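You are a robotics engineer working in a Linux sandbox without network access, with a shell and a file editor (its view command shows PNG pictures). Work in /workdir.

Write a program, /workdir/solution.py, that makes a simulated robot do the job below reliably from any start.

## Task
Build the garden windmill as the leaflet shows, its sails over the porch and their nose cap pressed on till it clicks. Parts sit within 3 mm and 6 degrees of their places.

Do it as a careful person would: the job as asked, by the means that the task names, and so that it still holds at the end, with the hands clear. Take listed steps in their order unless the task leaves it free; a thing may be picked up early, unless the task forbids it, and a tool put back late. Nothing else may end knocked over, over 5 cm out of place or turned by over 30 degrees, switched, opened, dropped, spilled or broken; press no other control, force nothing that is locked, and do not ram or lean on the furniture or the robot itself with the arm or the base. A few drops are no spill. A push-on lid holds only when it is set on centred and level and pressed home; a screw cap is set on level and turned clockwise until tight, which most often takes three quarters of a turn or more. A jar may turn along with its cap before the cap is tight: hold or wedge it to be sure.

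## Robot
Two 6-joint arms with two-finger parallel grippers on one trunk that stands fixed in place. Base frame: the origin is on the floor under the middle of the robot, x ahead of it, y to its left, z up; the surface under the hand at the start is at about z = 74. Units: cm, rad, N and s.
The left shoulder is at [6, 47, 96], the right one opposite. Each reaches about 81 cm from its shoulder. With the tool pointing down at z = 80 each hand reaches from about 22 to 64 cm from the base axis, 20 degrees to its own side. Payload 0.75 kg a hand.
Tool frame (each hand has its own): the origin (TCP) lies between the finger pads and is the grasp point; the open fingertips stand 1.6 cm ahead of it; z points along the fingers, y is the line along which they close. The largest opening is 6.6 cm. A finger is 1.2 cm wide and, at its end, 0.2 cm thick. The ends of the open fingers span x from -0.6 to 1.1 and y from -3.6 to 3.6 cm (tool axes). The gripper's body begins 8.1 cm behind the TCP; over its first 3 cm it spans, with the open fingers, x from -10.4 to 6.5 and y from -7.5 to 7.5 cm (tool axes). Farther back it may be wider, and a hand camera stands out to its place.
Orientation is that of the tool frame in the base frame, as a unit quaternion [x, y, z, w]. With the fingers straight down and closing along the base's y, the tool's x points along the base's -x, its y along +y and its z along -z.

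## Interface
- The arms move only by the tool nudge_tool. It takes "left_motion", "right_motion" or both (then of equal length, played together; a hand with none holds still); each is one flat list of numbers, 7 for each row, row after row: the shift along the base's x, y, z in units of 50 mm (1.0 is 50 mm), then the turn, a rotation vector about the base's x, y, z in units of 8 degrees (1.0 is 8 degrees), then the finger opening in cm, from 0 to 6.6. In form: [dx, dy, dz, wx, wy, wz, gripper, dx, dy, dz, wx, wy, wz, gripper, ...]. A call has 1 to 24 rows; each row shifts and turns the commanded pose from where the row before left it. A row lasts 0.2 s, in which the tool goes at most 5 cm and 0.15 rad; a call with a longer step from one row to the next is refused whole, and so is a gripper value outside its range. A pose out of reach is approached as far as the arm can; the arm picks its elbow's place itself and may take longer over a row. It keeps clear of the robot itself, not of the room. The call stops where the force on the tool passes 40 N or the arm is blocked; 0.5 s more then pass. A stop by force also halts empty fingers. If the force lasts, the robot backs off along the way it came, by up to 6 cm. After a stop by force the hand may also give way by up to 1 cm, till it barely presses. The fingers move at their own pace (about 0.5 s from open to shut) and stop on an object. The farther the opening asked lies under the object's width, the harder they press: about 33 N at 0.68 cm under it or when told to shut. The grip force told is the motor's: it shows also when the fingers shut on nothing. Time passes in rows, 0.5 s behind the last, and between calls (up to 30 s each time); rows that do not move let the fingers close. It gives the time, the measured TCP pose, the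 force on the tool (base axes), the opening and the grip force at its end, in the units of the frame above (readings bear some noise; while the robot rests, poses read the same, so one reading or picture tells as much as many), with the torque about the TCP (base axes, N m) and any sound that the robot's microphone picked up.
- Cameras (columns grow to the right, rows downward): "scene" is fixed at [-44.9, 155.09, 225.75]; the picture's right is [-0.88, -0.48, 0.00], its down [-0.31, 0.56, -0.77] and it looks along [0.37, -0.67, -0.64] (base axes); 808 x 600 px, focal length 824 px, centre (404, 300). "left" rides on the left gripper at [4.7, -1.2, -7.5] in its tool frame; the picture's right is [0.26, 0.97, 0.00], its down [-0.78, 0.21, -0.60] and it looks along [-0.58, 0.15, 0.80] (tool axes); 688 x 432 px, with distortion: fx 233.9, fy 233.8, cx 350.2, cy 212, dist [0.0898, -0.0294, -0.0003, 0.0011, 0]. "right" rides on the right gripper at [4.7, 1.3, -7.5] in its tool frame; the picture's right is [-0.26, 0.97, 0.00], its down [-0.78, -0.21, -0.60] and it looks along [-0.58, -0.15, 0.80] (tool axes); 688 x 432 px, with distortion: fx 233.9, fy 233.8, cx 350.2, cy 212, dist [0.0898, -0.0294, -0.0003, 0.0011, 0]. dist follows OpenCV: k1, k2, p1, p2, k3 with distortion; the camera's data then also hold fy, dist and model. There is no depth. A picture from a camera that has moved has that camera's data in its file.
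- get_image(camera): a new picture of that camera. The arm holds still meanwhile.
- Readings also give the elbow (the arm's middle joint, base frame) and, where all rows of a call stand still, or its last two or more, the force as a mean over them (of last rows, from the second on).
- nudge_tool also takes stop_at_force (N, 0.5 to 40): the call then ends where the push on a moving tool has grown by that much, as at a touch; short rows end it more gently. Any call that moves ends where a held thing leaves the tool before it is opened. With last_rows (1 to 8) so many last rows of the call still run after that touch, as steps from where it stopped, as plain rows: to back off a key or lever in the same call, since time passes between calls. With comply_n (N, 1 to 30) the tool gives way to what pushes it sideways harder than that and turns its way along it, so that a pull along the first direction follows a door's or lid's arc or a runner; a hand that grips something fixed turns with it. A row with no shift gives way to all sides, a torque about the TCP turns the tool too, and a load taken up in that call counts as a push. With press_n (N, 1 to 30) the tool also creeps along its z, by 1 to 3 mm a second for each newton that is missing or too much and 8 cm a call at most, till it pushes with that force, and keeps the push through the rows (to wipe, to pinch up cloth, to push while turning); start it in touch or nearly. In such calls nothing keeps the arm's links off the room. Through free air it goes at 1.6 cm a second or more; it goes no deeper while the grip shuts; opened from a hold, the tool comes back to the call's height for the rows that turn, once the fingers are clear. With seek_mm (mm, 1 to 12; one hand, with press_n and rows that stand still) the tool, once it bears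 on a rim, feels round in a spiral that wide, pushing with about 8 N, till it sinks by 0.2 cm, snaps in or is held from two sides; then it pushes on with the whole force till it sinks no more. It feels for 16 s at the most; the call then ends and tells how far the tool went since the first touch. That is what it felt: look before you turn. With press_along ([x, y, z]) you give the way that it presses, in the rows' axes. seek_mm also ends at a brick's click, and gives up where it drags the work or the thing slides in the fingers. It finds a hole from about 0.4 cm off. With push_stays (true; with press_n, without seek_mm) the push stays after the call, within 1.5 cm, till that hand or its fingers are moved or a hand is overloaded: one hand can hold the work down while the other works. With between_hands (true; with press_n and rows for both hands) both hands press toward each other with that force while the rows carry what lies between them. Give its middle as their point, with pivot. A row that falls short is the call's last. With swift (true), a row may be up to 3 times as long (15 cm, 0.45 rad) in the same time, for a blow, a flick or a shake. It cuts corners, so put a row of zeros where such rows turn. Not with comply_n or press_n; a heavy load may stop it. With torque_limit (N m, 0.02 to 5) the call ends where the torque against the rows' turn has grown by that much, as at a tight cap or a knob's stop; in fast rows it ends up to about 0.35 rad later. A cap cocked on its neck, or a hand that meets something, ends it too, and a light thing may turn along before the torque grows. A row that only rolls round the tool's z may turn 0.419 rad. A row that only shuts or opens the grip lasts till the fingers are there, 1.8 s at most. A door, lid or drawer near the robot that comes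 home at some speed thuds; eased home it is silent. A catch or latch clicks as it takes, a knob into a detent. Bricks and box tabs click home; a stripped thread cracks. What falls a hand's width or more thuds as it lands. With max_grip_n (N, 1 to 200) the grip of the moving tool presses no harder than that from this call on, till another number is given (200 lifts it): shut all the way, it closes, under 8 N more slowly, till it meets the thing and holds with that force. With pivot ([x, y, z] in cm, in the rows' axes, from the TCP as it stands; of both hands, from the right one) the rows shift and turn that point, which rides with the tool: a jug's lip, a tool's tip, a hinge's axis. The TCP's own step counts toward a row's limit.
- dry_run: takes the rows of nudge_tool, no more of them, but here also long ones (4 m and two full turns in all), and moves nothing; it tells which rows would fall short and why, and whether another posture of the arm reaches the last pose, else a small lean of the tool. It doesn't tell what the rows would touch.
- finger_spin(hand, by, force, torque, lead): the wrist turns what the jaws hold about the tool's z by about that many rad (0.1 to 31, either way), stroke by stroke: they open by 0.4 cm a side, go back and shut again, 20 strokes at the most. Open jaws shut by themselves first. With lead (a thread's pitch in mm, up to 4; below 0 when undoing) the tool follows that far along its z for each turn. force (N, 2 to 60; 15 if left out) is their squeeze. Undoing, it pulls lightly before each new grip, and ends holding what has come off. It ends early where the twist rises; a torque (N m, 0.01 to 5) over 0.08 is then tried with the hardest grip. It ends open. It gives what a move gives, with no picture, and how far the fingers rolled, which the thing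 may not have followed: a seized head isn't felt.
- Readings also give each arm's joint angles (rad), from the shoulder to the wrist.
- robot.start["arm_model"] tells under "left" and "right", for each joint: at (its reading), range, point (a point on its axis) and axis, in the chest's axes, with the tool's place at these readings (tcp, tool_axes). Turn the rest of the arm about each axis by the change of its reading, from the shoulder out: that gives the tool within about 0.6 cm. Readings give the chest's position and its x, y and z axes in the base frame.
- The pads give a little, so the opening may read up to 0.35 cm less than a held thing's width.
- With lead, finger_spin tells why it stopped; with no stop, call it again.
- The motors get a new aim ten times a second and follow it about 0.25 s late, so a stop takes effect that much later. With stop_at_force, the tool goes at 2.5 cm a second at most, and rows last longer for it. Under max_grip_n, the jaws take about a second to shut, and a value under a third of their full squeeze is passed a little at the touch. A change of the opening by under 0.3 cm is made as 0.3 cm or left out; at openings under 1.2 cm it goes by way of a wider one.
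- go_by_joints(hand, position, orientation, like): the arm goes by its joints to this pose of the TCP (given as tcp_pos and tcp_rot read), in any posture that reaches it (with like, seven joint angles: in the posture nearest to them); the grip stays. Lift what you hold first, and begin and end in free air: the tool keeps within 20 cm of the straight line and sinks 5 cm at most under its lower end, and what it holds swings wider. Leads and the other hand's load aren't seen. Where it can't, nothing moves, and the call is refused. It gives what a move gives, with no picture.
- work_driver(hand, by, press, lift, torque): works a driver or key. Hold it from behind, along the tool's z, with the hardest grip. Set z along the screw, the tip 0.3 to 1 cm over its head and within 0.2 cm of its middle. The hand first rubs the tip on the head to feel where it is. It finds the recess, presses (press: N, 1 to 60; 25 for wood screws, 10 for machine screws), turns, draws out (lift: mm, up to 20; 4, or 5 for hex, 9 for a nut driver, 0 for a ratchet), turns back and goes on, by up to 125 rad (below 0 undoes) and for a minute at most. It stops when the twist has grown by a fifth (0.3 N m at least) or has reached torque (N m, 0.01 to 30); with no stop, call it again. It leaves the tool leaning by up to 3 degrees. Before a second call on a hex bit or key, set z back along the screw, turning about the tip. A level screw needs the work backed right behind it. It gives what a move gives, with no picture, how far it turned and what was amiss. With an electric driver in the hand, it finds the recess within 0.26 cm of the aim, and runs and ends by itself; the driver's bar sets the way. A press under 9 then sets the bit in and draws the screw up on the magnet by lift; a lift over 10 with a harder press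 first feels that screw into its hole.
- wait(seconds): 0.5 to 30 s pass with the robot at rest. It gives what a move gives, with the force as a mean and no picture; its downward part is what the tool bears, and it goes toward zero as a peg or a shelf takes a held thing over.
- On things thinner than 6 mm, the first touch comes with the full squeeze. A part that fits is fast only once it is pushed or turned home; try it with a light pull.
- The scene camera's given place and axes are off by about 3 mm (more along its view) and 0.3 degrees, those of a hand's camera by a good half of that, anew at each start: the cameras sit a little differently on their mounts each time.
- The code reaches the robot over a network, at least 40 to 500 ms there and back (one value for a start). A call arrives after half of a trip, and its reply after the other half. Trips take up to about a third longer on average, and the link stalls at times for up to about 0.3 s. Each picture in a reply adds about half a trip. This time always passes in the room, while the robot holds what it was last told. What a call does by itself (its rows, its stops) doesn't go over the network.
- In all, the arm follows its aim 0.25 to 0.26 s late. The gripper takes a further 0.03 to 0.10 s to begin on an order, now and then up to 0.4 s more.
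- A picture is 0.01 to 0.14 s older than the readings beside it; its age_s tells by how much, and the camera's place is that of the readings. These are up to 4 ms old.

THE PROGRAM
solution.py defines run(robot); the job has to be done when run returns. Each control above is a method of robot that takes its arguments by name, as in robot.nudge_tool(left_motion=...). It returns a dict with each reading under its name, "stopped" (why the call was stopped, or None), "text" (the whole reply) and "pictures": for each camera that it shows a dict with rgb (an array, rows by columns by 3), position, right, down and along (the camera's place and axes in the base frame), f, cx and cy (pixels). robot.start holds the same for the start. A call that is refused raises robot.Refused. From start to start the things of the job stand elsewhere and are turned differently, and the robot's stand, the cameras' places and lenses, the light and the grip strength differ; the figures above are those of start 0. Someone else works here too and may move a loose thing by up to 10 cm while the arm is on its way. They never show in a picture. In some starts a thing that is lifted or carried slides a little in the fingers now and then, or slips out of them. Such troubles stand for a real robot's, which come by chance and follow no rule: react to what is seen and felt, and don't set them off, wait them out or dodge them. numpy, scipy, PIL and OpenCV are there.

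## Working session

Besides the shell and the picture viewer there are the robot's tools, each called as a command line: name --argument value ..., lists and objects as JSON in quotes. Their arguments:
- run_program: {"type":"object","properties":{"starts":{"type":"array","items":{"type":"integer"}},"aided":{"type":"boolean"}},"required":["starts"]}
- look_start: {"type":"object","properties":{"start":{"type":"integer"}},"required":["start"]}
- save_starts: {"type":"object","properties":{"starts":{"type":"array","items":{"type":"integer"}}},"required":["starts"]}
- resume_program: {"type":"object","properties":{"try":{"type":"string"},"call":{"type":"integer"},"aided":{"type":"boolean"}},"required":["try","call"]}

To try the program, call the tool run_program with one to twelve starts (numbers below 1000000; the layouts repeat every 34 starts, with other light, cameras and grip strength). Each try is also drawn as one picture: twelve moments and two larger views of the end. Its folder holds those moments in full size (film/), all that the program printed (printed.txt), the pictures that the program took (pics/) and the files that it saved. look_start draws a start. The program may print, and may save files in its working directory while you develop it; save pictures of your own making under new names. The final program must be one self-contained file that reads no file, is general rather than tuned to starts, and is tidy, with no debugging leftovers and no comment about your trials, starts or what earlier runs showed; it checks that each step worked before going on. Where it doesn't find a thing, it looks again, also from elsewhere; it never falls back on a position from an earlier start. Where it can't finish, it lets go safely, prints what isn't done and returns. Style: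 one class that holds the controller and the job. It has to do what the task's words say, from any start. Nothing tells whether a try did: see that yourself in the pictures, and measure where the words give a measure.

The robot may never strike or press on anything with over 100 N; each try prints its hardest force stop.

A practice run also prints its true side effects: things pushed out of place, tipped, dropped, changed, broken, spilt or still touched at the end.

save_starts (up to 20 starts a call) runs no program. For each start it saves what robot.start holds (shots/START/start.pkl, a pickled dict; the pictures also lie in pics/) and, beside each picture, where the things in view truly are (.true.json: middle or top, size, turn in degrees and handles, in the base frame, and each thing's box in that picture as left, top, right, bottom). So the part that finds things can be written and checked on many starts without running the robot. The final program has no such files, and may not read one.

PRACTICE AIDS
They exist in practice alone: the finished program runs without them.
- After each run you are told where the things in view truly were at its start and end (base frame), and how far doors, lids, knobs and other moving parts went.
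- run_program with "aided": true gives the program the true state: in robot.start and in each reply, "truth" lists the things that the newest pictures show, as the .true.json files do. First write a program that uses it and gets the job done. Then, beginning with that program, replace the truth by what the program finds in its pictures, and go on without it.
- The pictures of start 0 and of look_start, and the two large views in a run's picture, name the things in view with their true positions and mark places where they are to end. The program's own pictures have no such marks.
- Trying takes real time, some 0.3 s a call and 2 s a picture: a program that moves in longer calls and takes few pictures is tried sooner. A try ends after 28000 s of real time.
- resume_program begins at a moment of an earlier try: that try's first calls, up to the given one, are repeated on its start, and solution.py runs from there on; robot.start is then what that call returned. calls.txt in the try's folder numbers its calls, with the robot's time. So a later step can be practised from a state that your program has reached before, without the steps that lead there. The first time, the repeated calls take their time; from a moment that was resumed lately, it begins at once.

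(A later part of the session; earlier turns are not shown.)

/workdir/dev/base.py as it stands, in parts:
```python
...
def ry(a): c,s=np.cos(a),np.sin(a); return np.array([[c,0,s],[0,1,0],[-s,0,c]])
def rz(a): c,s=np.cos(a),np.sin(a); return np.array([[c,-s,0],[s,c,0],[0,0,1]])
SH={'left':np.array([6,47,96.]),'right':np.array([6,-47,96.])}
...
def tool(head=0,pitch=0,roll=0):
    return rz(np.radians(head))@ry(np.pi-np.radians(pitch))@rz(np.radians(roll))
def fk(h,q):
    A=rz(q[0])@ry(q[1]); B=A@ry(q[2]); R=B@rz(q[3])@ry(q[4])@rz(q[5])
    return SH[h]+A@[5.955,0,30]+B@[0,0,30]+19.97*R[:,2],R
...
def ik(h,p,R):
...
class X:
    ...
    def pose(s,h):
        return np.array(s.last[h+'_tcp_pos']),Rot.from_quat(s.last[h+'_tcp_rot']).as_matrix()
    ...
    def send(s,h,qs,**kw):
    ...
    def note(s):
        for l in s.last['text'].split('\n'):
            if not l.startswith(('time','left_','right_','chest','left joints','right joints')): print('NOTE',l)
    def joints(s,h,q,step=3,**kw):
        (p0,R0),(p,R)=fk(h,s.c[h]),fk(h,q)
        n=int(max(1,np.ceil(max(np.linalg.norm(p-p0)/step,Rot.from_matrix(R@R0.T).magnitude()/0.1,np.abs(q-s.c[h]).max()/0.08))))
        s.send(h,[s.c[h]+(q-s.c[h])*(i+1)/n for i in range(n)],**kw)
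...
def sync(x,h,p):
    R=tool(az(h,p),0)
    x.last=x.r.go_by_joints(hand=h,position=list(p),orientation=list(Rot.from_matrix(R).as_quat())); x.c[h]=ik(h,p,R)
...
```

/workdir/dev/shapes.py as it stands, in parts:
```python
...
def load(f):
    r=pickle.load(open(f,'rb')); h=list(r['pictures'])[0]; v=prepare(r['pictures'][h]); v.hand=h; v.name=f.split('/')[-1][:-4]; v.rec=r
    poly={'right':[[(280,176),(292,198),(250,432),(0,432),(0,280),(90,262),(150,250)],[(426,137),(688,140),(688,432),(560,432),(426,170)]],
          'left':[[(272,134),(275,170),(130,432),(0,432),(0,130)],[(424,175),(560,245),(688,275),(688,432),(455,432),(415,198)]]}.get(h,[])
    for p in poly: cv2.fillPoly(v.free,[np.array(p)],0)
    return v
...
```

run_program --starts '[1]' --aided true

```text
start 1: the program ran to its end; ended at 160 s after 186 calls; force stops 0; side effects: none; picture: runs/013_start1/film.png
truly, at the start (base frame, cm): windmill foot middle [55.8, 0.1, 77.6], turned 19.0 degrees; porch middle [30.0, 15.6, 75.9], turned -60.0 degrees; stage deck middle [51.9, 18.2, 75.6], turned -78.0 degrees; white railing middle [27.3, 7.6, 76.6], turned -74.0 degrees; white railing middle [29.2, 0.9, 76.6], turned -74.0 degrees; white railing middle [30.5, 8.5, 76.6], turned -74.0 degrees; white railing middle [32.5, 1.8, 76.6], turned -74.0 degrees; white railing middle [33.8, 9.5, 76.6], turned -74.0 degrees; white railing middle [35.7, 2.8, 76.6], turned -74.0 degrees; white railing middle [37.1, 10.4, 76.6], turned -74.0 degrees; white railing middle [39.0, 3.7, 76.6], turned -74.0 degrees; large thatched storey middle [65.1, 34.3, 76.9], turned -14.0 degrees; medium thatched storey middle [36.1, 39.5, 76.8], turned -1.0 degrees; small thatched storey middle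 [24.9, 34.8, 76.7], turned 41.0 degrees; green cap floor middle [37.3, -17.3, 75.3], turned 94.0 degrees; windshaft middle [46.5, -43.3, 80.0], turned -86.0 degrees
truly, at the end (base frame, cm): windmill foot middle [55.8, 0.1, 77.6], turned 19.0 degrees; porch middle [30.0, 15.6, 75.9], turned -60.0 degrees; stage deck middle [51.9, 18.2, 75.6], turned -78.0 degrees; white railing middle [27.3, 7.6, 76.6], turned -74.0 degrees; white railing middle [29.2, 0.9, 76.6], turned -74.0 degrees; white railing middle [30.5, 8.5, 76.6], turned -74.0 degrees; white railing middle [32.5, 1.8, 76.6], turned -74.0 degrees; white railing middle [33.8, 9.5, 76.6], turned -74.0 degrees; white railing middle [35.7, 2.8, 76.6], turned -74.0 degrees; white railing middle [37.1, 10.4, 76.6], turned -74.0 degrees; white railing middle [39.0, 3.7, 76.6], turned -74.0 degrees; large thatched storey middle [65.1, 34.3, 76.9], turned -14.0 degrees; medium thatched storey middle [36.1, 39.5, 76.8], turned -1.0 degrees; small thatched storey middle [24.9, 34.8, 76.7], turned 41.0 degrees; green cap floor middle [37.3, -17.3, 75.3], turned 94.0 degrees; windshaft middle [46.5, -43.3, 80.0], turned -86.0 degrees
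```

```bash
cd /workdir; cat > tmp/p.py <<'E'
import sys,json; sys.path.insert(0,'dev')
from base import *
from scipy.optimize import least_squares
out=pickle.load(open('runs/013_start1/steps.pkl','rb'))
for (j,m),L in out.items():
    P=np.array([l[2] for l in L]); C=np.array([fk('right',l[0])[0] for l in L]); d=C[-1]-C[0]; d/=np.linalg.norm(d)
    print(j,m,'step %.2f'%(np.linalg.norm(C[1]-C[0])*10),'got',(np.diff(P@d)*10).round(1),'q-c',((L[0][1]-L[0][0])[j]*1000).round(),((L[-1][1]-L[-1][0])[j]*1000).round(),'side',(np.linalg.norm(np.cross(P[-1]-P[0],d))*10).round(1))
L=out[0,'plain']+out[1,'plain']
u=2*np.pi/4096
print([((fk('right',np.round(l[1]/u)*u)[0]-l[2])*10).round(1).tolist() for l in L[::2]])
print([l[1][:2].tolist() for l in L])
E
python3 tmp/p.py
```

```text
0 plain step 0.40 got [0.8 0.8 0.  0.6 0.  0.8 0.  0.9 0.8 0.6 0.1] q-c -6.0 -2.0 side 0.3
0 kick step 0.40 got [ 0.6  0.1  0.9  0.1  1.3  0.1  0.2  0.6  0.5 -0.   0.4] q-c -3.0 -2.0 side 0.4
0 back step 0.75 got [0.  0.1 1.2 0.1 1.1 0.7 0.8 0.  1.1 0.  1.1] q-c -0.0 2.0 side 0.2
1 plain step 0.40 got [ 0.   0.   0.   0.9  0.1  0.  -0.   0.   0.   0.   1.5] q-c 9.0 2.0 side 0.2
1 kick step 0.40 got [-0.  -0.  -0.1  1.   0.4 -0.   0.   0.7  0.8  0.1  0.1] q-c 10.0 6.0 side 0.8
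1 back step 3.15 got [-0.   0.  -0.  -0.1  0.6  1.   2.1  3.9  2.9  4.2  4. ] q-c 12.0 44.0 side 0.5
2 plain step 0.28 got [0.2 0.  2.5 0.1 0.  1.6 0.  0.  0.  0.  1.6] q-c -6.0 9.0 side 0.5
2 kick step 0.28 got [0.  0.  0.  0.1 0.8 0.  0.  0.  0.  0.  0. ] q-c 8.0 -1.0 side 1.7
2 back step 1.33 got [0.  0.5 3.  0.  2.7 0.7 1.4 0.6 2.1 0.1 3. ] q-c 3.0 4.0 side 0.4
3 plain step 0.16 got [-0.   0.   0.9  0.   0.   0.   0.  -0.1  0.1  0.   1.3] q-c -5.0 -4.0 side 0.1
3 kick step 0.16 got [ 0.   0.6 -0.1  0.1 -0.  -0.1  0.9 -0.1  0.   0.   0. ] q-c -4.0 -4.0 side 0.4
3 back step 0.50 got [0.  0.  1.3 0.1 0.  0.6 1.8 0.  0.  1.6 0. ] q-c -2.0 1.0 side 0.4
4 plain step 0.16 got [0.1 0.1 0.  0.  0.  0.  0.  0.4 0.  0.1 0.6] q-c 2.0 -7.0 side 0.4
4 kick step 0.16 got [ 0.9  0.   0.6  0.8 -0.9 -0.1  0.   0.   0.   1.5  0. ] q-c -7.0 4.0 side 1.6
4 back step 0.50 got [ 1.3 -0.   0.7  0.3  0.1  2.6  0.1 -0.1  0.   0.1  2. ] q-c 6.0 4.0 side 1.3
[[0.1, -0.8, -0.5], [-0.3, -0.3, -0.4], [-0.3, -0.0, -0.5], [-0.4, -0.2, -0.6], [-0.4, -0.3, -0.3], [-0.3, -0.3, -0.6], [-0.2, -0.5, -0.0], [-0.2, -0.5, -0.0], [-0.2, -0.3, 0.9], [-0.2, -0.3, 1.0], [-0.0, -0.3, 1.0], [-0.0, -0.3, 1.0]]
[[0.778, 0.536], [0.78, 0.536], [0.782, 0.536], [0.782, 0.536], [0.784, 0.536], [0.784, 0.536], [0.785, 0.536], [0.785, 0.536], [0.787, 0.536], [0.789, 0.536], [0.791, 0.536], [0.791, 0.536], [0.787, 0.586], [0.787, 0.586], [0.787, 0.586], [0.787, 0.586], [0.787, 0.586], [0.787, 0.586], [0.787, 0.586], [0.787, 0.586], [0.787, 0.586], [0.787, 0.586], [0.787, 0.586], [0.787, 0.588]]
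```

```bash
cd /workdir && cat > tmp/p.py <<'E'
import sys,json; sys.path.insert(0,'dev')
from base import *
out=pickle.load(open('runs/013_start1/steps.pkl','rb'))
for key in ((2,'plain'),(2,'kick'),(4,'plain'),(4,'kick')):
    L=out[key]; print(key)
    for c,q,p,r in L:
        pc,Rc=fk('right',c)
        print(' dq',' '.join('%4.0f'%x for x in (q-L[0][1])*1000),' q-c',' '.join('%4.0f'%x for x in (q-c)*1000),' p',' '.join('%5.1f'%x for x in (p-L[0][2])*10),' p-fk(q)',' '.join('%5.1f'%x for x in (p-fk('right',q)[0])*10))
E
python3 tmp/p.py
```

```text
(2, 'plain')
 dq    0    0    0    0    0    0  q-c    2   44   -6    2   -1    2  p   0.0   0.0   0.0  p-fk(q)  -0.0  -0.2  -0.1
 dq    0    0    0   -2    2    0  q-c    2   44   -6   -0    1    2  p  -0.1  -0.4   0.0  p-fk(q)  -0.1  -0.1  -0.1
 dq    0    0    0   -2    2    0  q-c    2   44   -7   -0    1    2  p  -0.1  -0.4   0.0  p-fk(q)  -0.1  -0.1  -0.1
 dq    0    0    7   -2    2    0  q-c    2   44   -1   -0    1    2  p  -1.2  -1.2  -2.1  p-fk(q)  -0.2   0.2  -0.2
 dq    0    0    7   -2    2    0  q-c    2   44   -2   -0    1    2  p  -1.2  -1.3  -2.2  p-fk(q)  -0.2   0.1  -0.3
 dq    0    0    7   -2    2    0  q-c    2   44   -3   -0    1    2  p  -1.2  -1.3  -2.2  p-fk(q)  -0.2   0.1  -0.3
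 dq    0   -1   14   -2    0    0  q-c    2   43    4   -0   -1    2  p  -1.9  -2.0  -3.5  p-fk(q)  -0.1   0.1  -0.1
 dq    0   -1   14   -2    0    0  q-c    2   43    3   -0   -1    2  p  -1.9  -2.0  -3.5  p-fk(q)  -0.1   0.1  -0.1
 dq    0   -1   14   -2    0    0  q-c    2   43    2   -0   -1    2  p  -1.9  -2.0  -3.5  p-fk(q)  -0.1   0.1  -0.1
 dq    0   -1   14   -2    0    0  q-c    2   43    1   -0   -1    2  p  -1.9  -2.0  -3.5  p-fk(q)  -0.1   0.1  -0.1
 dq    0   -1   14   -2    0    0  q-c    2   43    0   -0   -1    2  p  -2.0  -2.0  -3.5  p-fk(q)  -0.2   0.1  -0.1
 dq    0   -3   23   -2   -4    0  q-c    2   41    9   -0   -5    2  p  -2.4  -2.8  -4.8  p-fk(q)   0.2   0.2   0.2
(2, 'kick')
 dq    0    0    0    0    0    0  q-c    2   41    8   -0   -5    5  p   0.0   0.0   0.0  p-fk(q)   0.2   0.2   0.2
 dq    0    0    0    0    0    2  q-c    2   41    7   -0   -5    7  p   0.0   0.0   0.0  p-fk(q)   0.2   0.2   0.2
 dq    0    0    0    0    0    2  q-c    2   41    6   -0   -5    7  p   0.0   0.0   0.0  p-fk(q)   0.2   0.2   0.2
 dq    0    0    0    0    0    2  q-c    2   41    5   -0   -5    7  p  -0.1   0.0   0.0  p-fk(q)   0.1   0.2   0.2
 dq    0    0    0    0    0    2  q-c    2   41    5   -0   -5    7  p  -0.1  -0.1  -0.1  p-fk(q)   0.1   0.1   0.1
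 dq    0    0    0    0    9   -2  q-c    2   41    4   -0    4    3  p  -1.4  -1.3   0.2  p-fk(q)   0.0   0.1   0.3
 dq    0    0    0    0    9    4  q-c    2   41    3   -0    4    9  p  -1.4  -1.4   0.2  p-fk(q)   0.0   0.0   0.3
 dq    0    0    0    0    9    0  q-c    2   41    2   -0    4    5  p  -1.4  -1.4   0.2  p-fk(q)   0.0   0.0   0.3
 dq    0    0    0    0    9   -2  q-c    2   41    1   -0    4    3  p  -1.4  -1.4   0.2  p-fk(q)   0.0   0.0   0.3
 dq    0    0    0    0    9   -2  q-c    2   41    1   -0    4    3  p  -1.4  -1.4   0.2  p-fk(q)   0.0   0.0   0.3
 dq    0    0    0    0    9   -2  q-c    2   41   -0   -0    4    3  p  -1.4  -1.4   0.2  p-fk(q)   0.0   0.0   0.3
 dq    0    0    0    0    9    4  q-c    2   41   -1   -0    4    9  p  -1.4  -1.4   0.2  p-fk(q)   0.0   0.0   0.3
(4, 'plain')
 dq    0    0    0    0    0    0  q-c    0   41    4   -0    2   -2  p   0.0   0.0   0.0  p-fk(q)   0.1   0.1  -0.0
 dq    0    0    0    0    0    0  q-c    0   41    4   -0    1   -2  p   0.0  -0.1   0.0  p-fk(q)   0.1   0.0  -0.0
 dq    0    0    0    0    0    0  q-c    0   41    4   -0    1   -2  p  -0.1  -0.1   0.0  p-fk(q)   0.0   0.0  -0.0
 dq    0    0    0    0    0    0  q-c    0   41    4   -0   -0   -2  p  -0.1  -0.1   0.0  p-fk(q)   0.0   0.0  -0.0
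 dq    0    0    0    0    0    0  q-c    0   41    4   -0   -1   -2  p  -0.1  -0.1   0.0  p-fk(q)   0.0   0.0  -0.0
 dq    0    0    0    0    0    0  q-c    0   41    4   -0   -2   -2  p  -0.1  -0.1   0.0  p-fk(q)   0.0   0.0  -0.0
 dq    0    0    0    0    0    0  q-c    0   41    4   -0   -3   -2  p  -0.1  -0.1   0.0  p-fk(q)   0.0   0.0  -0.0
 dq    0    0    0    0    0    0  q-c    0   41    4   -0   -3   -2  p  -0.1  -0.1   0.0  p-fk(q)   0.0   0.0  -0.0
 dq    0   -2    3    0    0    0  q-c    0   39    7   -0   -4   -2  p  -0.4  -0.4  -0.2  p-fk(q)   0.2   0.2  -0.3
 dq    0   -2    3    0    0    0  q-c    0   39    7   -0   -5   -2  p  -0.4  -0.4  -0.2  p-fk(q)   0.2   0.2  -0.3
 dq    0   -2    3    0    0    0  q-c    0   39    7   -0   -6   -2  p  -0.5  -0.5  -0.4  p-fk(q)   0.1   0.1  -0.5
 dq    0   -2    5    0    0    0  q-c    0   39    9   -0   -7   -2  p  -0.8  -1.0  -0.3  p-fk(q)   0.0  -0.1   0.1
(4, 'kick')
 dq    0    0    0    0    0    0  q-c    0   39    9   -0   -7    7  p   0.0   0.0   0.0  p-fk(q)   0.0  -0.1   0.1
 dq    0    0    0    0    6   -4  q-c    0   39    9   -0   -2    3  p  -0.7  -0.6   0.0  p-fk(q)   0.2   0.1   0.0
 dq    0    0    0    0    6   -4  q-c    0   39    9   -0   -3    3  p  -0.7  -0.6   0.0  p-fk(q)   0.2   0.1   0.0
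 dq    0    0    0    0    9   -7  q-c    0   39    9   -0   -1   -0  p  -1.1  -1.0   0.1  p-fk(q)   0.2   0.2   0.1
 dq    0    0   -2    0   14    0  q-c    0   39    7   -0    3    7  p  -1.6  -1.6   0.5  p-fk(q)   0.1  -0.0  -0.2
 dq    0    0   -2    0    9   -5  q-c    0   39    7   -0   -2    2  p  -1.0  -0.9   0.5  p-fk(q)   0.0  -0.0  -0.1
 dq    0    0   -2    0    9   -9  q-c    0   39    7   -0   -3   -2  p  -0.9  -0.8   0.4  p-fk(q)   0.1   0.1  -0.2
 dq    0    0   -2    0    9   -5  q-c    0   39    7   -0   -4    2  p  -0.9  -0.8   0.4  p-fk(q)   0.1   0.1  -0.2
 dq    0    0   -2    0    9   -4  q-c    0   39    7   -0   -5    3  p  -0.9  -0.8   0.5  p-fk(q)   0.1   0.1  -0.1
 dq    0    0   -2    0    9   -5  q-c    0   39    7   -0   -6    2  p  -0.9  -0.8   0.5  p-fk(q)   0.1   0.1  -0.1
 dq    0    0   -5    0   20   -5  q-c    0   39    4   -0    5    2  p  -2.0  -1.7   1.7  p-fk(q)   0.1   0.3   0.1
 dq    0    0   -5    0   20   -7  q-c    0   39    4   -0    4   -0  p  -2.0  -1.7   1.7  p-fk(q)   0.1   0.3   0.1
```

```bash
cd /workdir && cat > tmp/p.py <<'E'
import sys,json; sys.path.insert(0,'dev')
from base import *
out=pickle.load(open('runs/013_start1/steps.pkl','rb'))
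for key in ((0,'plain'),(1,'plain'),(2,'plain'),(3,'plain'),(4,'plain')):
    L=out[key]; print(key)
    for i,(c,q,p,r) in enumerate(L):
        pc,Rc=fk('right',c)
        print(' cmd',' '.join('%7.2f'%x for x in pc*10),' '.join('%7.1f'%x for x in Rot.from_matrix(Rc).as_quat()*1000),' dq',' '.join('%3.0f'%x for x in (q-L[max(i-1,0)][1])*1000),' dp',' '.join('%4.1f'%x for x in (p-L[max(i-1,0)][2])*10))
E
python3 tmp/p.py
```

```text
(0, 'plain')
 cmd  415.49 -115.42 1000.00  -382.1   924.1     0.0     0.0  dq   0   0   0   0   0   0  dp  0.0  0.0  0.0
 cmd  415.21 -115.14 1000.00  -382.5   924.0     0.0     0.0  dq   2   0   0   0   0   0  dp -0.6  0.6 -0.1
 cmd  414.92 -114.85 1000.00  -382.8   923.8     0.0     0.0  dq   2   0   0   0   3   0  dp -1.0  0.1  0.1
 cmd  414.64 -114.57 1000.00  -383.2   923.7     0.0     0.0  dq   0   0   0   0   0   0  dp  0.0  0.0  0.0
 cmd  414.35 -114.29 1000.00  -383.6   923.5     0.0     0.0  dq   2   0   0   0   0   0  dp -0.6  0.3  0.1
 cmd  414.07 -114.00 1000.00  -383.9   923.4     0.0     0.0  dq   0   0   0   0   0   0  dp  0.0  0.0  0.0
 cmd  413.78 -113.72 1000.00  -384.3   923.2     0.0     0.0  dq   1   0   0   0   0   0  dp -0.4  0.7  0.1
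 cmd  413.50 -113.44 1000.00  -384.7   923.1     0.0     0.0  dq   0   0   0   0   0   0  dp  0.0  0.0  0.0
 cmd  413.21 -113.15 1000.00  -385.0   922.9     0.0     0.0  dq   2   0   0   0   0   0  dp -0.6  0.7 -0.3
 cmd  412.93 -112.87 1000.00  -385.4   922.7     0.0     0.0  dq   2   0   0   0   0   2  dp -0.6  0.6  0.2
 cmd  412.64 -112.59 1000.00  -385.8   922.6     0.0     0.0  dq   2   0   0  -5  -2   0  dp -0.2  0.6  0.0
 cmd  412.36 -112.31 1000.00  -386.2   922.4     0.0     0.0  dq   0   0   0   1   0   0  dp -0.1  0.1  0.0
(1, 'plain')
 cmd  416.33 -114.30  974.45  -382.2   923.8    -9.7   -23.5  dq   0   0   0   0   0   0  dp  0.0  0.0  0.0
 cmd  416.34 -114.29  974.05  -382.1   923.7    -9.9   -23.8  dq   0   0   0   0   0   0  dp  0.0  0.0  0.0
 cmd  416.34 -114.29  973.65  -382.1   923.7   -10.0   -24.2  dq   0   0   0   0   0   0  dp  0.0  0.0  0.0
 cmd  416.35 -114.28  973.24  -382.1   923.7   -10.2   -24.6  dq   0   0   0   0   0   0  dp  0.0  0.0  0.0
 cmd  416.36 -114.27  972.84  -382.1   923.7   -10.3   -24.9  dq   0   0   0   0   0   0  dp  0.0 -0.2 -0.9
 cmd  416.37 -114.26  972.44  -382.1   923.7   -10.5   -25.3  dq   0   0   0   0   0   0  dp -0.1  0.0 -0.1
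 cmd  416.37 -114.26  972.04  -382.1   923.7   -10.6   -25.7  dq   0   0   0   0   0   0  dp  0.1  0.0  0.0
 cmd  416.38 -114.25  971.63  -382.1   923.7   -10.8   -26.1  dq   0   0   0   0   0   0  dp -0.1  0.0  0.0
 cmd  416.39 -114.24  971.23  -382.1   923.7   -10.9   -26.4  dq   0   0   0   0  -2   0  dp  0.2  0.2  0.0
 cmd  416.39 -114.24  970.83  -382.1   923.7   -11.1   -26.8  dq   0   0   0   0   0   0  dp  0.0  0.0  0.0
 cmd  416.40 -114.23  970.42  -382.1   923.6   -11.2   -27.2  dq   0   0   0   0   0   0  dp  0.0  0.0  0.0
 cmd  416.40 -114.23  970.02  -382.1   923.6   -11.4   -27.5  dq   0   2   4   0  -5   0  dp -0.1  0.2 -1.5
(2, 'plain')
 cmd  410.99 -119.63  993.73  -382.2   924.0    -4.8   -11.6  dq   0   0   0   0   0   0  dp  0.0  0.0  0.0
 cmd  410.88 -119.74  993.50  -382.2   924.0    -4.9   -11.9  dq   0   0   0  -2   2   0  dp -0.1 -0.4  0.0
 cmd  410.76 -119.86  993.26  -382.2   924.0    -5.1   -12.3  dq   0   0   0   0   0   0  dp  0.0  0.0  0.0
 cmd  410.65 -119.97  993.03  -382.2   924.0    -5.2   -12.7  dq   0   0   7   0   0   0  dp -1.1 -0.8 -2.1
 cmd  410.54 -120.08  992.79  -382.2   924.0    -5.4   -13.0  dq   0   0   0   0   0   0  dp  0.0 -0.1 -0.1
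 cmd  410.43 -120.19  992.56  -382.2   924.0    -5.5   -13.4  dq   0   0   0   0   0   0  dp  0.0  0.0  0.0
 cmd  410.32 -120.30  992.32  -382.2   923.9    -5.7   -13.8  dq   0  -1   7   0  -2   0  dp -0.7 -0.7 -1.3
 cmd  410.20 -120.41  992.08  -382.2   923.9    -5.8   -14.1  dq   0   0   0   0   0   0  dp  0.0  0.0  0.0
 cmd  410.09 -120.53  991.85  -382.2   923.9    -6.0   -14.5  dq   0   0   0   0   0   0  dp  0.0  0.0  0.0
 cmd  409.98 -120.64  991.61  -382.2   923.9    -6.2   -14.9  dq   0   0   0   0   0   0  dp  0.0  0.0  0.0
 cmd  409.87 -120.75  991.38  -382.2   923.9    -6.3   -15.2  dq   0   0   0   0   0   0  dp -0.1  0.0  0.0
 cmd  409.75 -120.86  991.15  -382.2   923.9    -6.5   -15.6  dq   0  -2   9   0  -4   0  dp -0.4 -0.8 -1.3
(3, 'plain')
 cmd  411.69 -113.07 1001.69  -382.6   923.9     9.9    -3.2  dq   0   0   0   0   0   0  dp  0.0  0.0  0.0
 cmd  411.57 -112.96 1001.70  -382.6   923.8    10.3    -3.4  dq   0   0   1   0  -2   0  dp  0.1  0.1 -0.1
 cmd  411.46 -112.84 1001.70  -382.6   923.8    10.6    -3.5  dq   0   0   0   0   0   0  dp  0.0  0.0  0.0
 cmd  411.35 -112.73 1001.70  -382.6   923.8    11.0    -3.7  dq   0   0   0   5   0   0  dp -0.7  0.5  0.1
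 cmd  411.23 -112.62 1001.71  -382.6   923.8    11.4    -3.8  dq   0   0   0   0   0   0  dp  0.0  0.0  0.0
 cmd  411.12 -112.51 1001.71  -382.6   923.8    11.8    -4.0  dq   0   0   0   0   0   0  dp  0.0  0.0  0.0
 cmd  411.01 -112.39 1001.71  -382.7   923.8    12.1    -4.2  dq   0   0   0   0   0   0  dp  0.0  0.0  0.0
 cmd  410.90 -112.28 1001.72  -382.7   923.8    12.5    -4.3  dq   0   0   0   0   0   0  dp  0.0  0.0  0.0
 cmd  410.78 -112.17 1001.72  -382.7   923.8    12.9    -4.5  dq   0   0   0   0   0   0  dp  0.1  0.0  0.0
 cmd  410.67 -112.05 1001.73  -382.7   923.8    13.2    -4.6  dq   0   0   0   0   0   0  dp -0.1  0.0  0.0
 cmd  410.56 -111.94 1001.73  -382.7   923.8    13.6    -4.8  dq   0   0   0   0   0   0  dp  0.0  0.0  0.0
 cmd  410.44 -111.83 1001.74  -382.7   923.7    14.0    -4.9  dq   0   0   0   5   0   0  dp -0.9  0.9  0.0
(4, 'plain')
 cmd  410.38 -117.64 1001.69  -382.4   923.9     0.6   -10.6  dq   0   0   0   0   0   0  dp  0.0  0.0  0.0
 cmd  410.27 -117.76 1001.70  -382.4   923.9     0.4   -11.0  dq   0   0   0   0   0   0  dp  0.0 -0.1  0.0
 cmd  410.16 -117.87 1001.70  -382.4   923.9     0.3   -11.4  dq   0   0   0   0   0   0  dp -0.1  0.0  0.0
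 cmd  410.04 -117.98 1001.70  -382.4   923.9     0.1   -11.7  dq   0   0   0   0   0   0  dp  0.0  0.0  0.0
 cmd  409.93 -118.10 1001.71  -382.4   923.9    -0.0   -12.1  dq   0   0   0   0   0   0  dp  0.0  0.0  0.0
 cmd  409.82 -118.21 1001.71  -382.4   923.9    -0.2   -12.5  dq   0   0   0   0   0   0  dp  0.0  0.0  0.0
 cmd  409.71 -118.32 1001.71  -382.4   923.9    -0.3   -12.8  dq   0   0   0   0   0   0  dp  0.0  0.0  0.0
 cmd  409.59 -118.43 1001.72  -382.4   923.9    -0.5   -13.2  dq   0   0   0   0   0   0  dp  0.0  0.0  0.0
 cmd  409.48 -118.55 1001.72  -382.4   923.9    -0.6   -13.6  dq   0  -2   3   0   0   0  dp -0.3 -0.3 -0.2
 cmd  409.37 -118.66 1001.73  -382.4   923.9    -0.8   -14.0  dq   0   0   0   0   0   0  dp  0.0  0.0  0.0
 cmd  409.25 -118.77 1001.73  -382.4   923.9    -1.0   -14.3  dq   0   0   0   0   0   0  dp -0.1 -0.1 -0.2
 cmd  409.14 -118.89 1001.74  -382.4   923.9    -1.1   -14.7  dq   0   0   2   0   0   0  dp -0.3 -0.5  0.1
```

```bash
cd /workdir && cat > tmp/exp.py <<'E'
def run(robot):
    x=X(robot); out={}; rng=np.random.default_rng(0)
    def rec(h): return (x.c[h].copy(),x.q(h),x.pose(h)[0],x.last[h+'_tcp_rot'],x.last[h+'_wrist_force'],x.last[h+'_moment'])
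    for h,s in (('right',-1),('left',1)):
        sync(x,h,[44,s*14,100])
        if h=='left': x.joints(h,ik(h,[50,8,92],tool(-20,20,40)))
        c0=x.c[h].copy(); p0,R0=fk(h,c0)
        for mode,back,n in (('sh',[0,55,0,0,0,0],2),('all2',[10,55,30,22,22,22],2),('all1',[10,55,30,22,22,22],1),('all5',[10,55,30,22,22,22],5),('opp3',[10,60,-35,-25,25,22],3)):
            L=[]; back=np.array(back)/1e3
            for i in range(12):
                q=ik(h,p0+np.r_[rng.uniform(-.15,.15,2),0],R0)
                x.send(h,[q-back*0.6,q-back,q-back]+[q-back*(1-(k+1)/n) for k in range(n)]); L.append(rec(h))
            out[h,mode]=L
        if h=='right':
            for j in (2,4):
                L=[]
                for i in range(24):
                    q=x.c[h]+np.eye(6)[j]*0.0012; x.send(h,[q,q,q,q]); L.append(rec(h))
                out[h,j]=L
            sync(x,h,[35,-35,105])
    pickle.dump(out,open('steps.pkl','wb'))
E
cat dev/base.py tmp/exp.py > solution.py
```

```text
(no output)
```

run_program --starts '[1]' --aided true

```text
start 1: the program ran to its end; ended at 279 s after 172 calls; force stops 0; side effects: none; picture: runs/014_start1/film.png
truly, at the start (base frame, cm): windmill foot middle [55.8, 0.1, 77.6], turned 19.0 degrees; porch middle [30.0, 15.6, 75.9], turned -60.0 degrees; stage deck middle [51.9, 18.2, 75.6], turned -78.0 degrees; white railing middle [27.3, 7.6, 76.6], turned -74.0 degrees; white railing middle [29.2, 0.9, 76.6], turned -74.0 degrees; white railing middle [30.5, 8.5, 76.6], turned -74.0 degrees; white railing middle [32.5, 1.8, 76.6], turned -74.0 degrees; white railing middle [33.8, 9.5, 76.6], turned -74.0 degrees; white railing middle [35.7, 2.8, 76.6], turned -74.0 degrees; white railing middle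 [37.1, 10.4, 76.6], turned -74.0 degrees; white railing middle [39.0, 3.7, 76.6], turned -74.0 degrees; large thatched storey middle [65.1, 34.3, 76.9], turned -14.0 degrees; medium thatched storey middle [36.1, 39.5, 76.8], turned -1.0 degrees; small thatched storey middle [24.9, 34.8, 76.7], turned 41.0 degrees; green cap floor middle [37.3, -17.3, 75.3], turned 94.0 degrees; windshaft middle [46.5, -43.3, 80.0], turned -86.0 degrees
truly, at the end (base frame, cm): windmill foot middle [55.8, 0.1, 77.6], turned 19.0 degrees; porch middle [30.0, 15.6, 75.9], turned -60.0 degrees; stage deck middle [51.9, 18.2, 75.6], turned -78.0 degrees; white railing middle [27.3, 7.6, 76.6], turned -74.0 degrees; white railing middle [29.2, 0.9, 76.6], turned -74.0 degrees; white railing middle [30.5, 8.5, 76.6], turned -74.0 degrees; white railing middle [32.5, 1.8, 76.6], turned -74.0 degrees; white railing middle [33.8, 9.5, 76.6], turned -74.0 degrees; white railing middle [35.7, 2.8, 76.6], turned -74.0 degrees; white railing middle [37.1, 10.4, 76.6], turned -74.0 degrees; white railing middle [39.0, 3.7, 76.6], turned -74.0 degrees; large thatched storey middle [65.1, 34.3, 76.9], turned -14.0 degrees; medium thatched storey middle [36.1, 39.5, 76.8], turned -1.0 degrees; small thatched storey middle [24.9, 34.8, 76.7], turned 41.0 degrees; green cap floor middle [37.3, -17.3, 75.3], turned 94.0 degrees; windshaft middle [46.5, -43.3, 80.0], turned -86.0 degrees
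```

```bash
cd /workdir && cat > tmp/p.py <<'E'
import sys,json,glob; sys.path.insert(0,'dev')
from base import *
out=pickle.load(open(sorted(glob.glob('runs/*_start1/steps.pkl'))[-1],'rb'))
for (h,m),L in out.items():
    if isinstance(m,str):
        e=np.array([l[2]-fk(h,l[0])[0] for l in L])*10; d=np.array([l[1]-l[0] for l in L])*1000
        print(h,m,'mean',e.mean(0).round(1),'sd',e.std(0).round(2),'q-c',d.mean(0).round(),d.std(0).round(1))
    else:
        print(m)
        for c,q,p,r,f,t in L:
            R=fk(h,q)[1]; w=p-19.97*R[:,2]; ax=rz(q[0])[:,1]; el=SH[h]+rz(q[0])@ry(q[1])@[5.955,0,30]
            print(' dq',' '.join('%4.0f'%x for x in (q-L[0][1])*1000),' q-c',' '.join('%4.0f'%x for x in (q-c)*1000),'tau %.2f %.2f %.2f'%(np.cross(w-SH[h],f)@ax/100,np.cross(w-el,f)@ax/100,np.array(t)@ax))
E
python3 tmp/p.py
```

```text
right sh mean [ 0.2 -1.  -3.9] sd [0.51 0.37 1.48] q-c [-1.  5.  4. -0. -1. -4.] [1.1 2.3 4.  0.7 3.8 1.2]
right all2 mean [ 2.7 -1.8 -1. ] sd [0.96 0.64 0.7 ] q-c [-5.  4. -3. -3. -1. -6.] [1.8 4.8 7.4 1.9 4.6 2.4]
right all1 mean [ 2.6 -1.8 -1.2] sd [0.98 1.12 0.84] q-c [-5.  3. -1. -3. -2. -7.] [2.1 4.4 8.3 1.8 5.2 2. ]
right all5 mean [ 1.9 -2.  -1.1] sd [0.49 0.56 0.67] q-c [-5.  1.  2. -0. -2. -7.] [1.3 3.  3.7 1.9 2.9 1.8]
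right opp3 mean [-0.7 -2.8 -5.7] sd [0.37 0.48 0.61] q-c [-5.  1. 18.  4. -4. -7.] [1.4 3.3 5.5 2.2 4.9 1.9]
2
 dq    0    0    0    0    0    0  q-c   -5    4   11    3    1   -7 tau -0.66 1.18 -0.17
 dq    0    0    0    0    0    0  q-c   -5    4   10    3    1   -7 tau -1.15 0.22 0.08
 dq    0    0    2    0   -5    1  q-c   -5    4   11    3   -4   -6 tau -0.81 -0.97 0.19
 dq    0    0    2    0   -5    1  q-c   -5    4   10    3   -4   -6 tau -0.53 -0.96 0.17
 dq    2    0    2    0   -5    1  q-c   -3    4    9    3   -4   -6 tau -0.82 -0.80 0.13
 dq    2    0    5    0   -9    1  q-c   -3    4   10    3   -8   -6 tau -0.61 -0.97 0.15
 dq    2    0    5    0   -5    1  q-c   -3    4    9    3   -4   -6 tau -0.37 0.28 -0.15
 dq    2    0    5    0   -5    1  q-c   -3    4    8    3   -4   -6 tau -0.39 0.25 -0.03
 dq    2    0    7    0   -5    1  q-c   -3    4    9    3   -4   -6 tau -0.46 -0.91 0.09
 dq    2    0   12    0   -9    1  q-c   -3    4   13    3   -8   -6 tau -0.99 -1.10 0.20
 dq    2    0   12    0   -7    1  q-c   -3    4   11    3   -6   -6 tau -0.55 0.20 -0.15
 dq    2    0   12    0   -7    1  q-c   -3    4   10    3   -6   -6 tau -0.74 0.02 -0.16
 dq    2    0   12    0   -7    1  q-c   -3    4    9    3   -6   -6 tau -0.58 -0.80 0.13
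 dq    2    0   12    0   -7    1  q-c   -3    4    8    3   -6   -6 tau -0.46 -0.83 0.09
 dq    2    0   12    0   -7    1  q-c   -3    4    7    3   -6   -6 tau -0.74 -0.92 0.09
 dq    2    0   16    0   -9    1  q-c   -3    4    9    3   -8   -6 tau -0.74 -0.45 -0.06
 dq    2    0   16    0   -9    1  q-c   -3    4    8    3   -8   -6 tau -0.58 -0.33 -0.07
 dq    2    0   23    0   -7    1  q-c   -3    4   14    3   -6   -6 tau -0.79 0.27 -0.15
 dq    2    0   23    0   -7    1  q-c   -3    4   13    3   -6   -6 tau -0.82 -0.21 -0.05
 dq    2    0   24    0   -7    1  q-c   -3    4   13    3   -6   -6 tau -0.33 -0.72 0.10
 dq    2    0   28    0   -9    1  q-c   -3    4   15    3   -8   -6 tau -0.40 -1.03 0.18
 dq    2    0   28    0   -9    1  q-c   -3    4   14    3   -8   -6 tau -0.14 -0.73 0.20
 dq    2    0   33    0  -14    1  q-c   -3    4   18    3  -13   -6 tau -0.24 -0.95 0.15
 dq    2    0   33    0   -9    1  q-c   -3    4   17    3   -8   -6 tau -0.61 0.41 -0.16
4
 dq    0    0    0    0    0    0  q-c   -3    4   17    3  -10   -6 tau -0.74 0.32 -0.17
 dq    0    0    0    0    0    0  q-c   -3    4   17    3  -11   -6 tau -0.40 0.47 -0.18
 dq    0    0    0    0    0    0  q-c   -3    4   17    3  -12   -6 tau -0.82 -0.54 -0.05
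 dq    0    0    0    0    0    0  q-c   -3    4   17    3  -13   -6 tau -0.30 -0.36 -0.02
 dq    0    0    0    0    0    0  q-c   -3    4   17    3  -14   -6 tau -0.31 -0.33 -0.02
 dq    0    0    7    0    0    0  q-c   -3    4   24    3  -16   -6 tau -0.52 -1.08 0.16
 dq    0    0    7    0    0    0  q-c   -3    4   24    3  -17   -6 tau 0.12 -0.85 0.16
 dq    0    0    7    0    0    0  q-c   -3    4   24    3  -18   -6 tau -0.40 -1.02 0.15
 dq    0    0    4    0   14    0  q-c   -3    4   21    3   -5   -6 tau -0.88 1.01 -0.20
 dq    0    0    4    0   14    0  q-c   -3    4   21    3   -6   -6 tau -0.91 0.45 -0.05
 dq    0    0    4    0   14    0  q-c   -3    4   21    3   -8   -6 tau -0.52 -0.33 0.10
 dq    0    0    4    0   14    0  q-c   -3    4   21    3   -9   -6 tau -0.33 -0.15 0.06
 dq    0    0    4    0   14    0  q-c   -3    4   21    3  -10   -6 tau -0.28 -0.18 0.05
 dq    0    0    4    0   14    0  q-c   -3    4   21    3  -11   -6 tau -0.57 -0.30 0.04
 dq    0    0    4    0   14    0  q-c   -3    4   21    3  -12   -6 tau -0.72 -0.45 0.06
 dq    0    0    4    0   14    0  q-c   -3    4   21    3  -14   -6 tau -0.70 -0.36 0.06
 dq    0    0    7    0   13    0  q-c   -3    4   24    3  -16   -6 tau 0.36 -0.66 0.18
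 dq    0    0   11    0   11    0  q-c   -3    4   28    3  -19   -6 tau -0.43 -1.03 0.13
 dq    0    0   11    0   11    0  q-c   -3    4   28    3  -20   -6 tau -0.02 -0.85 0.20
 dq    0    0    4    0   27    0  q-c   -3    4   21    3   -5   -6 tau -0.91 0.70 -0.13
 dq    0    0    4    0   27    0  q-c   -3    4   21    3   -7   -6 tau -1.21 0.58 -0.07
 dq    0    0    4    0   27    0  q-c   -3    4   21    3   -8   -6 tau -0.67 -0.20 0.07
 dq    0    0    4    0   27    0  q-c   -3    4   21    3   -9   -6 tau -0.20 0.00 0.04
 dq    0    0    4    0   27    0  q-c   -3    4   21    3  -10   -6 tau -0.71 -0.11 0.07
left sh mean [-1.5  1.3 -6.3] sd [0.68 0.82 2.11] q-c [0. 7. 6. 0. 2. 0.] [1.5 3.8 4.6 1.1 2.  3.3]
left all2 mean [-0.8 -1.4 -3.2] sd [0.54 0.45 0.76] q-c [-1.  5.  1. -5. -4. -0.] [1.4 2.7 5.  2.  4.2 2.8]
left all1 mean [-0.4 -0.7 -3.1] sd [0.72 1.3  1.2 ] q-c [ 1.  3.  4. -6. -7.  0.] [1.9 4.3 7.7 3.  4.6 3.2]
left all5 mean [-0.5 -0.6 -4.8] sd [0.79 0.82 1.2 ] q-c [ 0.  8.  0. -4. -2.  1.] [1.6 2.6 3.3 2.  2.7 3.2]
left opp3 mean [ -2.9   1.8 -10.1] sd [0.27 0.54 0.45] q-c [-1.  8. 17. -0. -5.  0.] [0.9 2.2 4.4 2.  4.  2.8]
```

```bash
cd /workdir
cat > tmp/exp.py <<'E'
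def run(robot):
    x=X(robot)
    for i,(px,py,head,pitch) in enumerate(((30,13,-15,-5),(44,13,-15,8),(56,14,-20,30),(60,36,-15,20),(46,40,-15,0),(30,40,-15,-5))):
        rows={}
        for h,s in (('left',1),('right',-1)):
            q=ik(h,[px,s*py,106],tool(s*head,pitch)); p0,R0=fk(h,x.c[h]); r=[]
            for k in range(10):
                p,R=fk(h,x.c[h]+(q-x.c[h])*(k+1)/10)
                r+=list((p-p0)/5)+list(np.degrees(Rot.from_matrix(R@R0.T).as_rotvec())/8)+[6.6]; p0,R0=p,R
            rows[h+'_motion']=[float(v) for v in r]; x.c[h]=q
        x.last=robot.nudge_tool(**rows); x.note()
        for h in ('left','right')+(('scene',) if i==5 else ()):
            r=dict(robot.get_image(camera=h)); r['read']={k:v for k,v in x.last.items() if k not in('pictures',)}
            pickle.dump(r,open(f'{h}{i}.pkl','wb'))
E
cat dev/base.py tmp/exp.py > solution.py; df -h /workdir | tail -1; python3 -c "
import sys; sys.path.insert(0,'dev')
from base import *
for px,py,head,pitch in ((30,13,-15,-5),(44,13,-15,8),(56,14,-20,30),(60,36,-15,20),(46,40,-15,0),(30,40,-15,-5)): print(ik('left',[px,py,106],tool(head,pitch)))"
```

```text
/dev/vda        252G  2.0G   80G   3% /
[-0.93   0.245  1.251 -0.055  1.714 -0.674]
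[-0.756  0.479  0.894  0.066  1.645 -0.485]
[-0.63   0.544  0.869  0.148  1.225 -0.295]
[-0.192  0.459  0.961 -0.024  1.374  0.07 ]
[-0.173  0.159  1.368 -0.     1.614  0.089]
[-0.282 -0.303  1.891 -0.002  1.641 -0.021]
```

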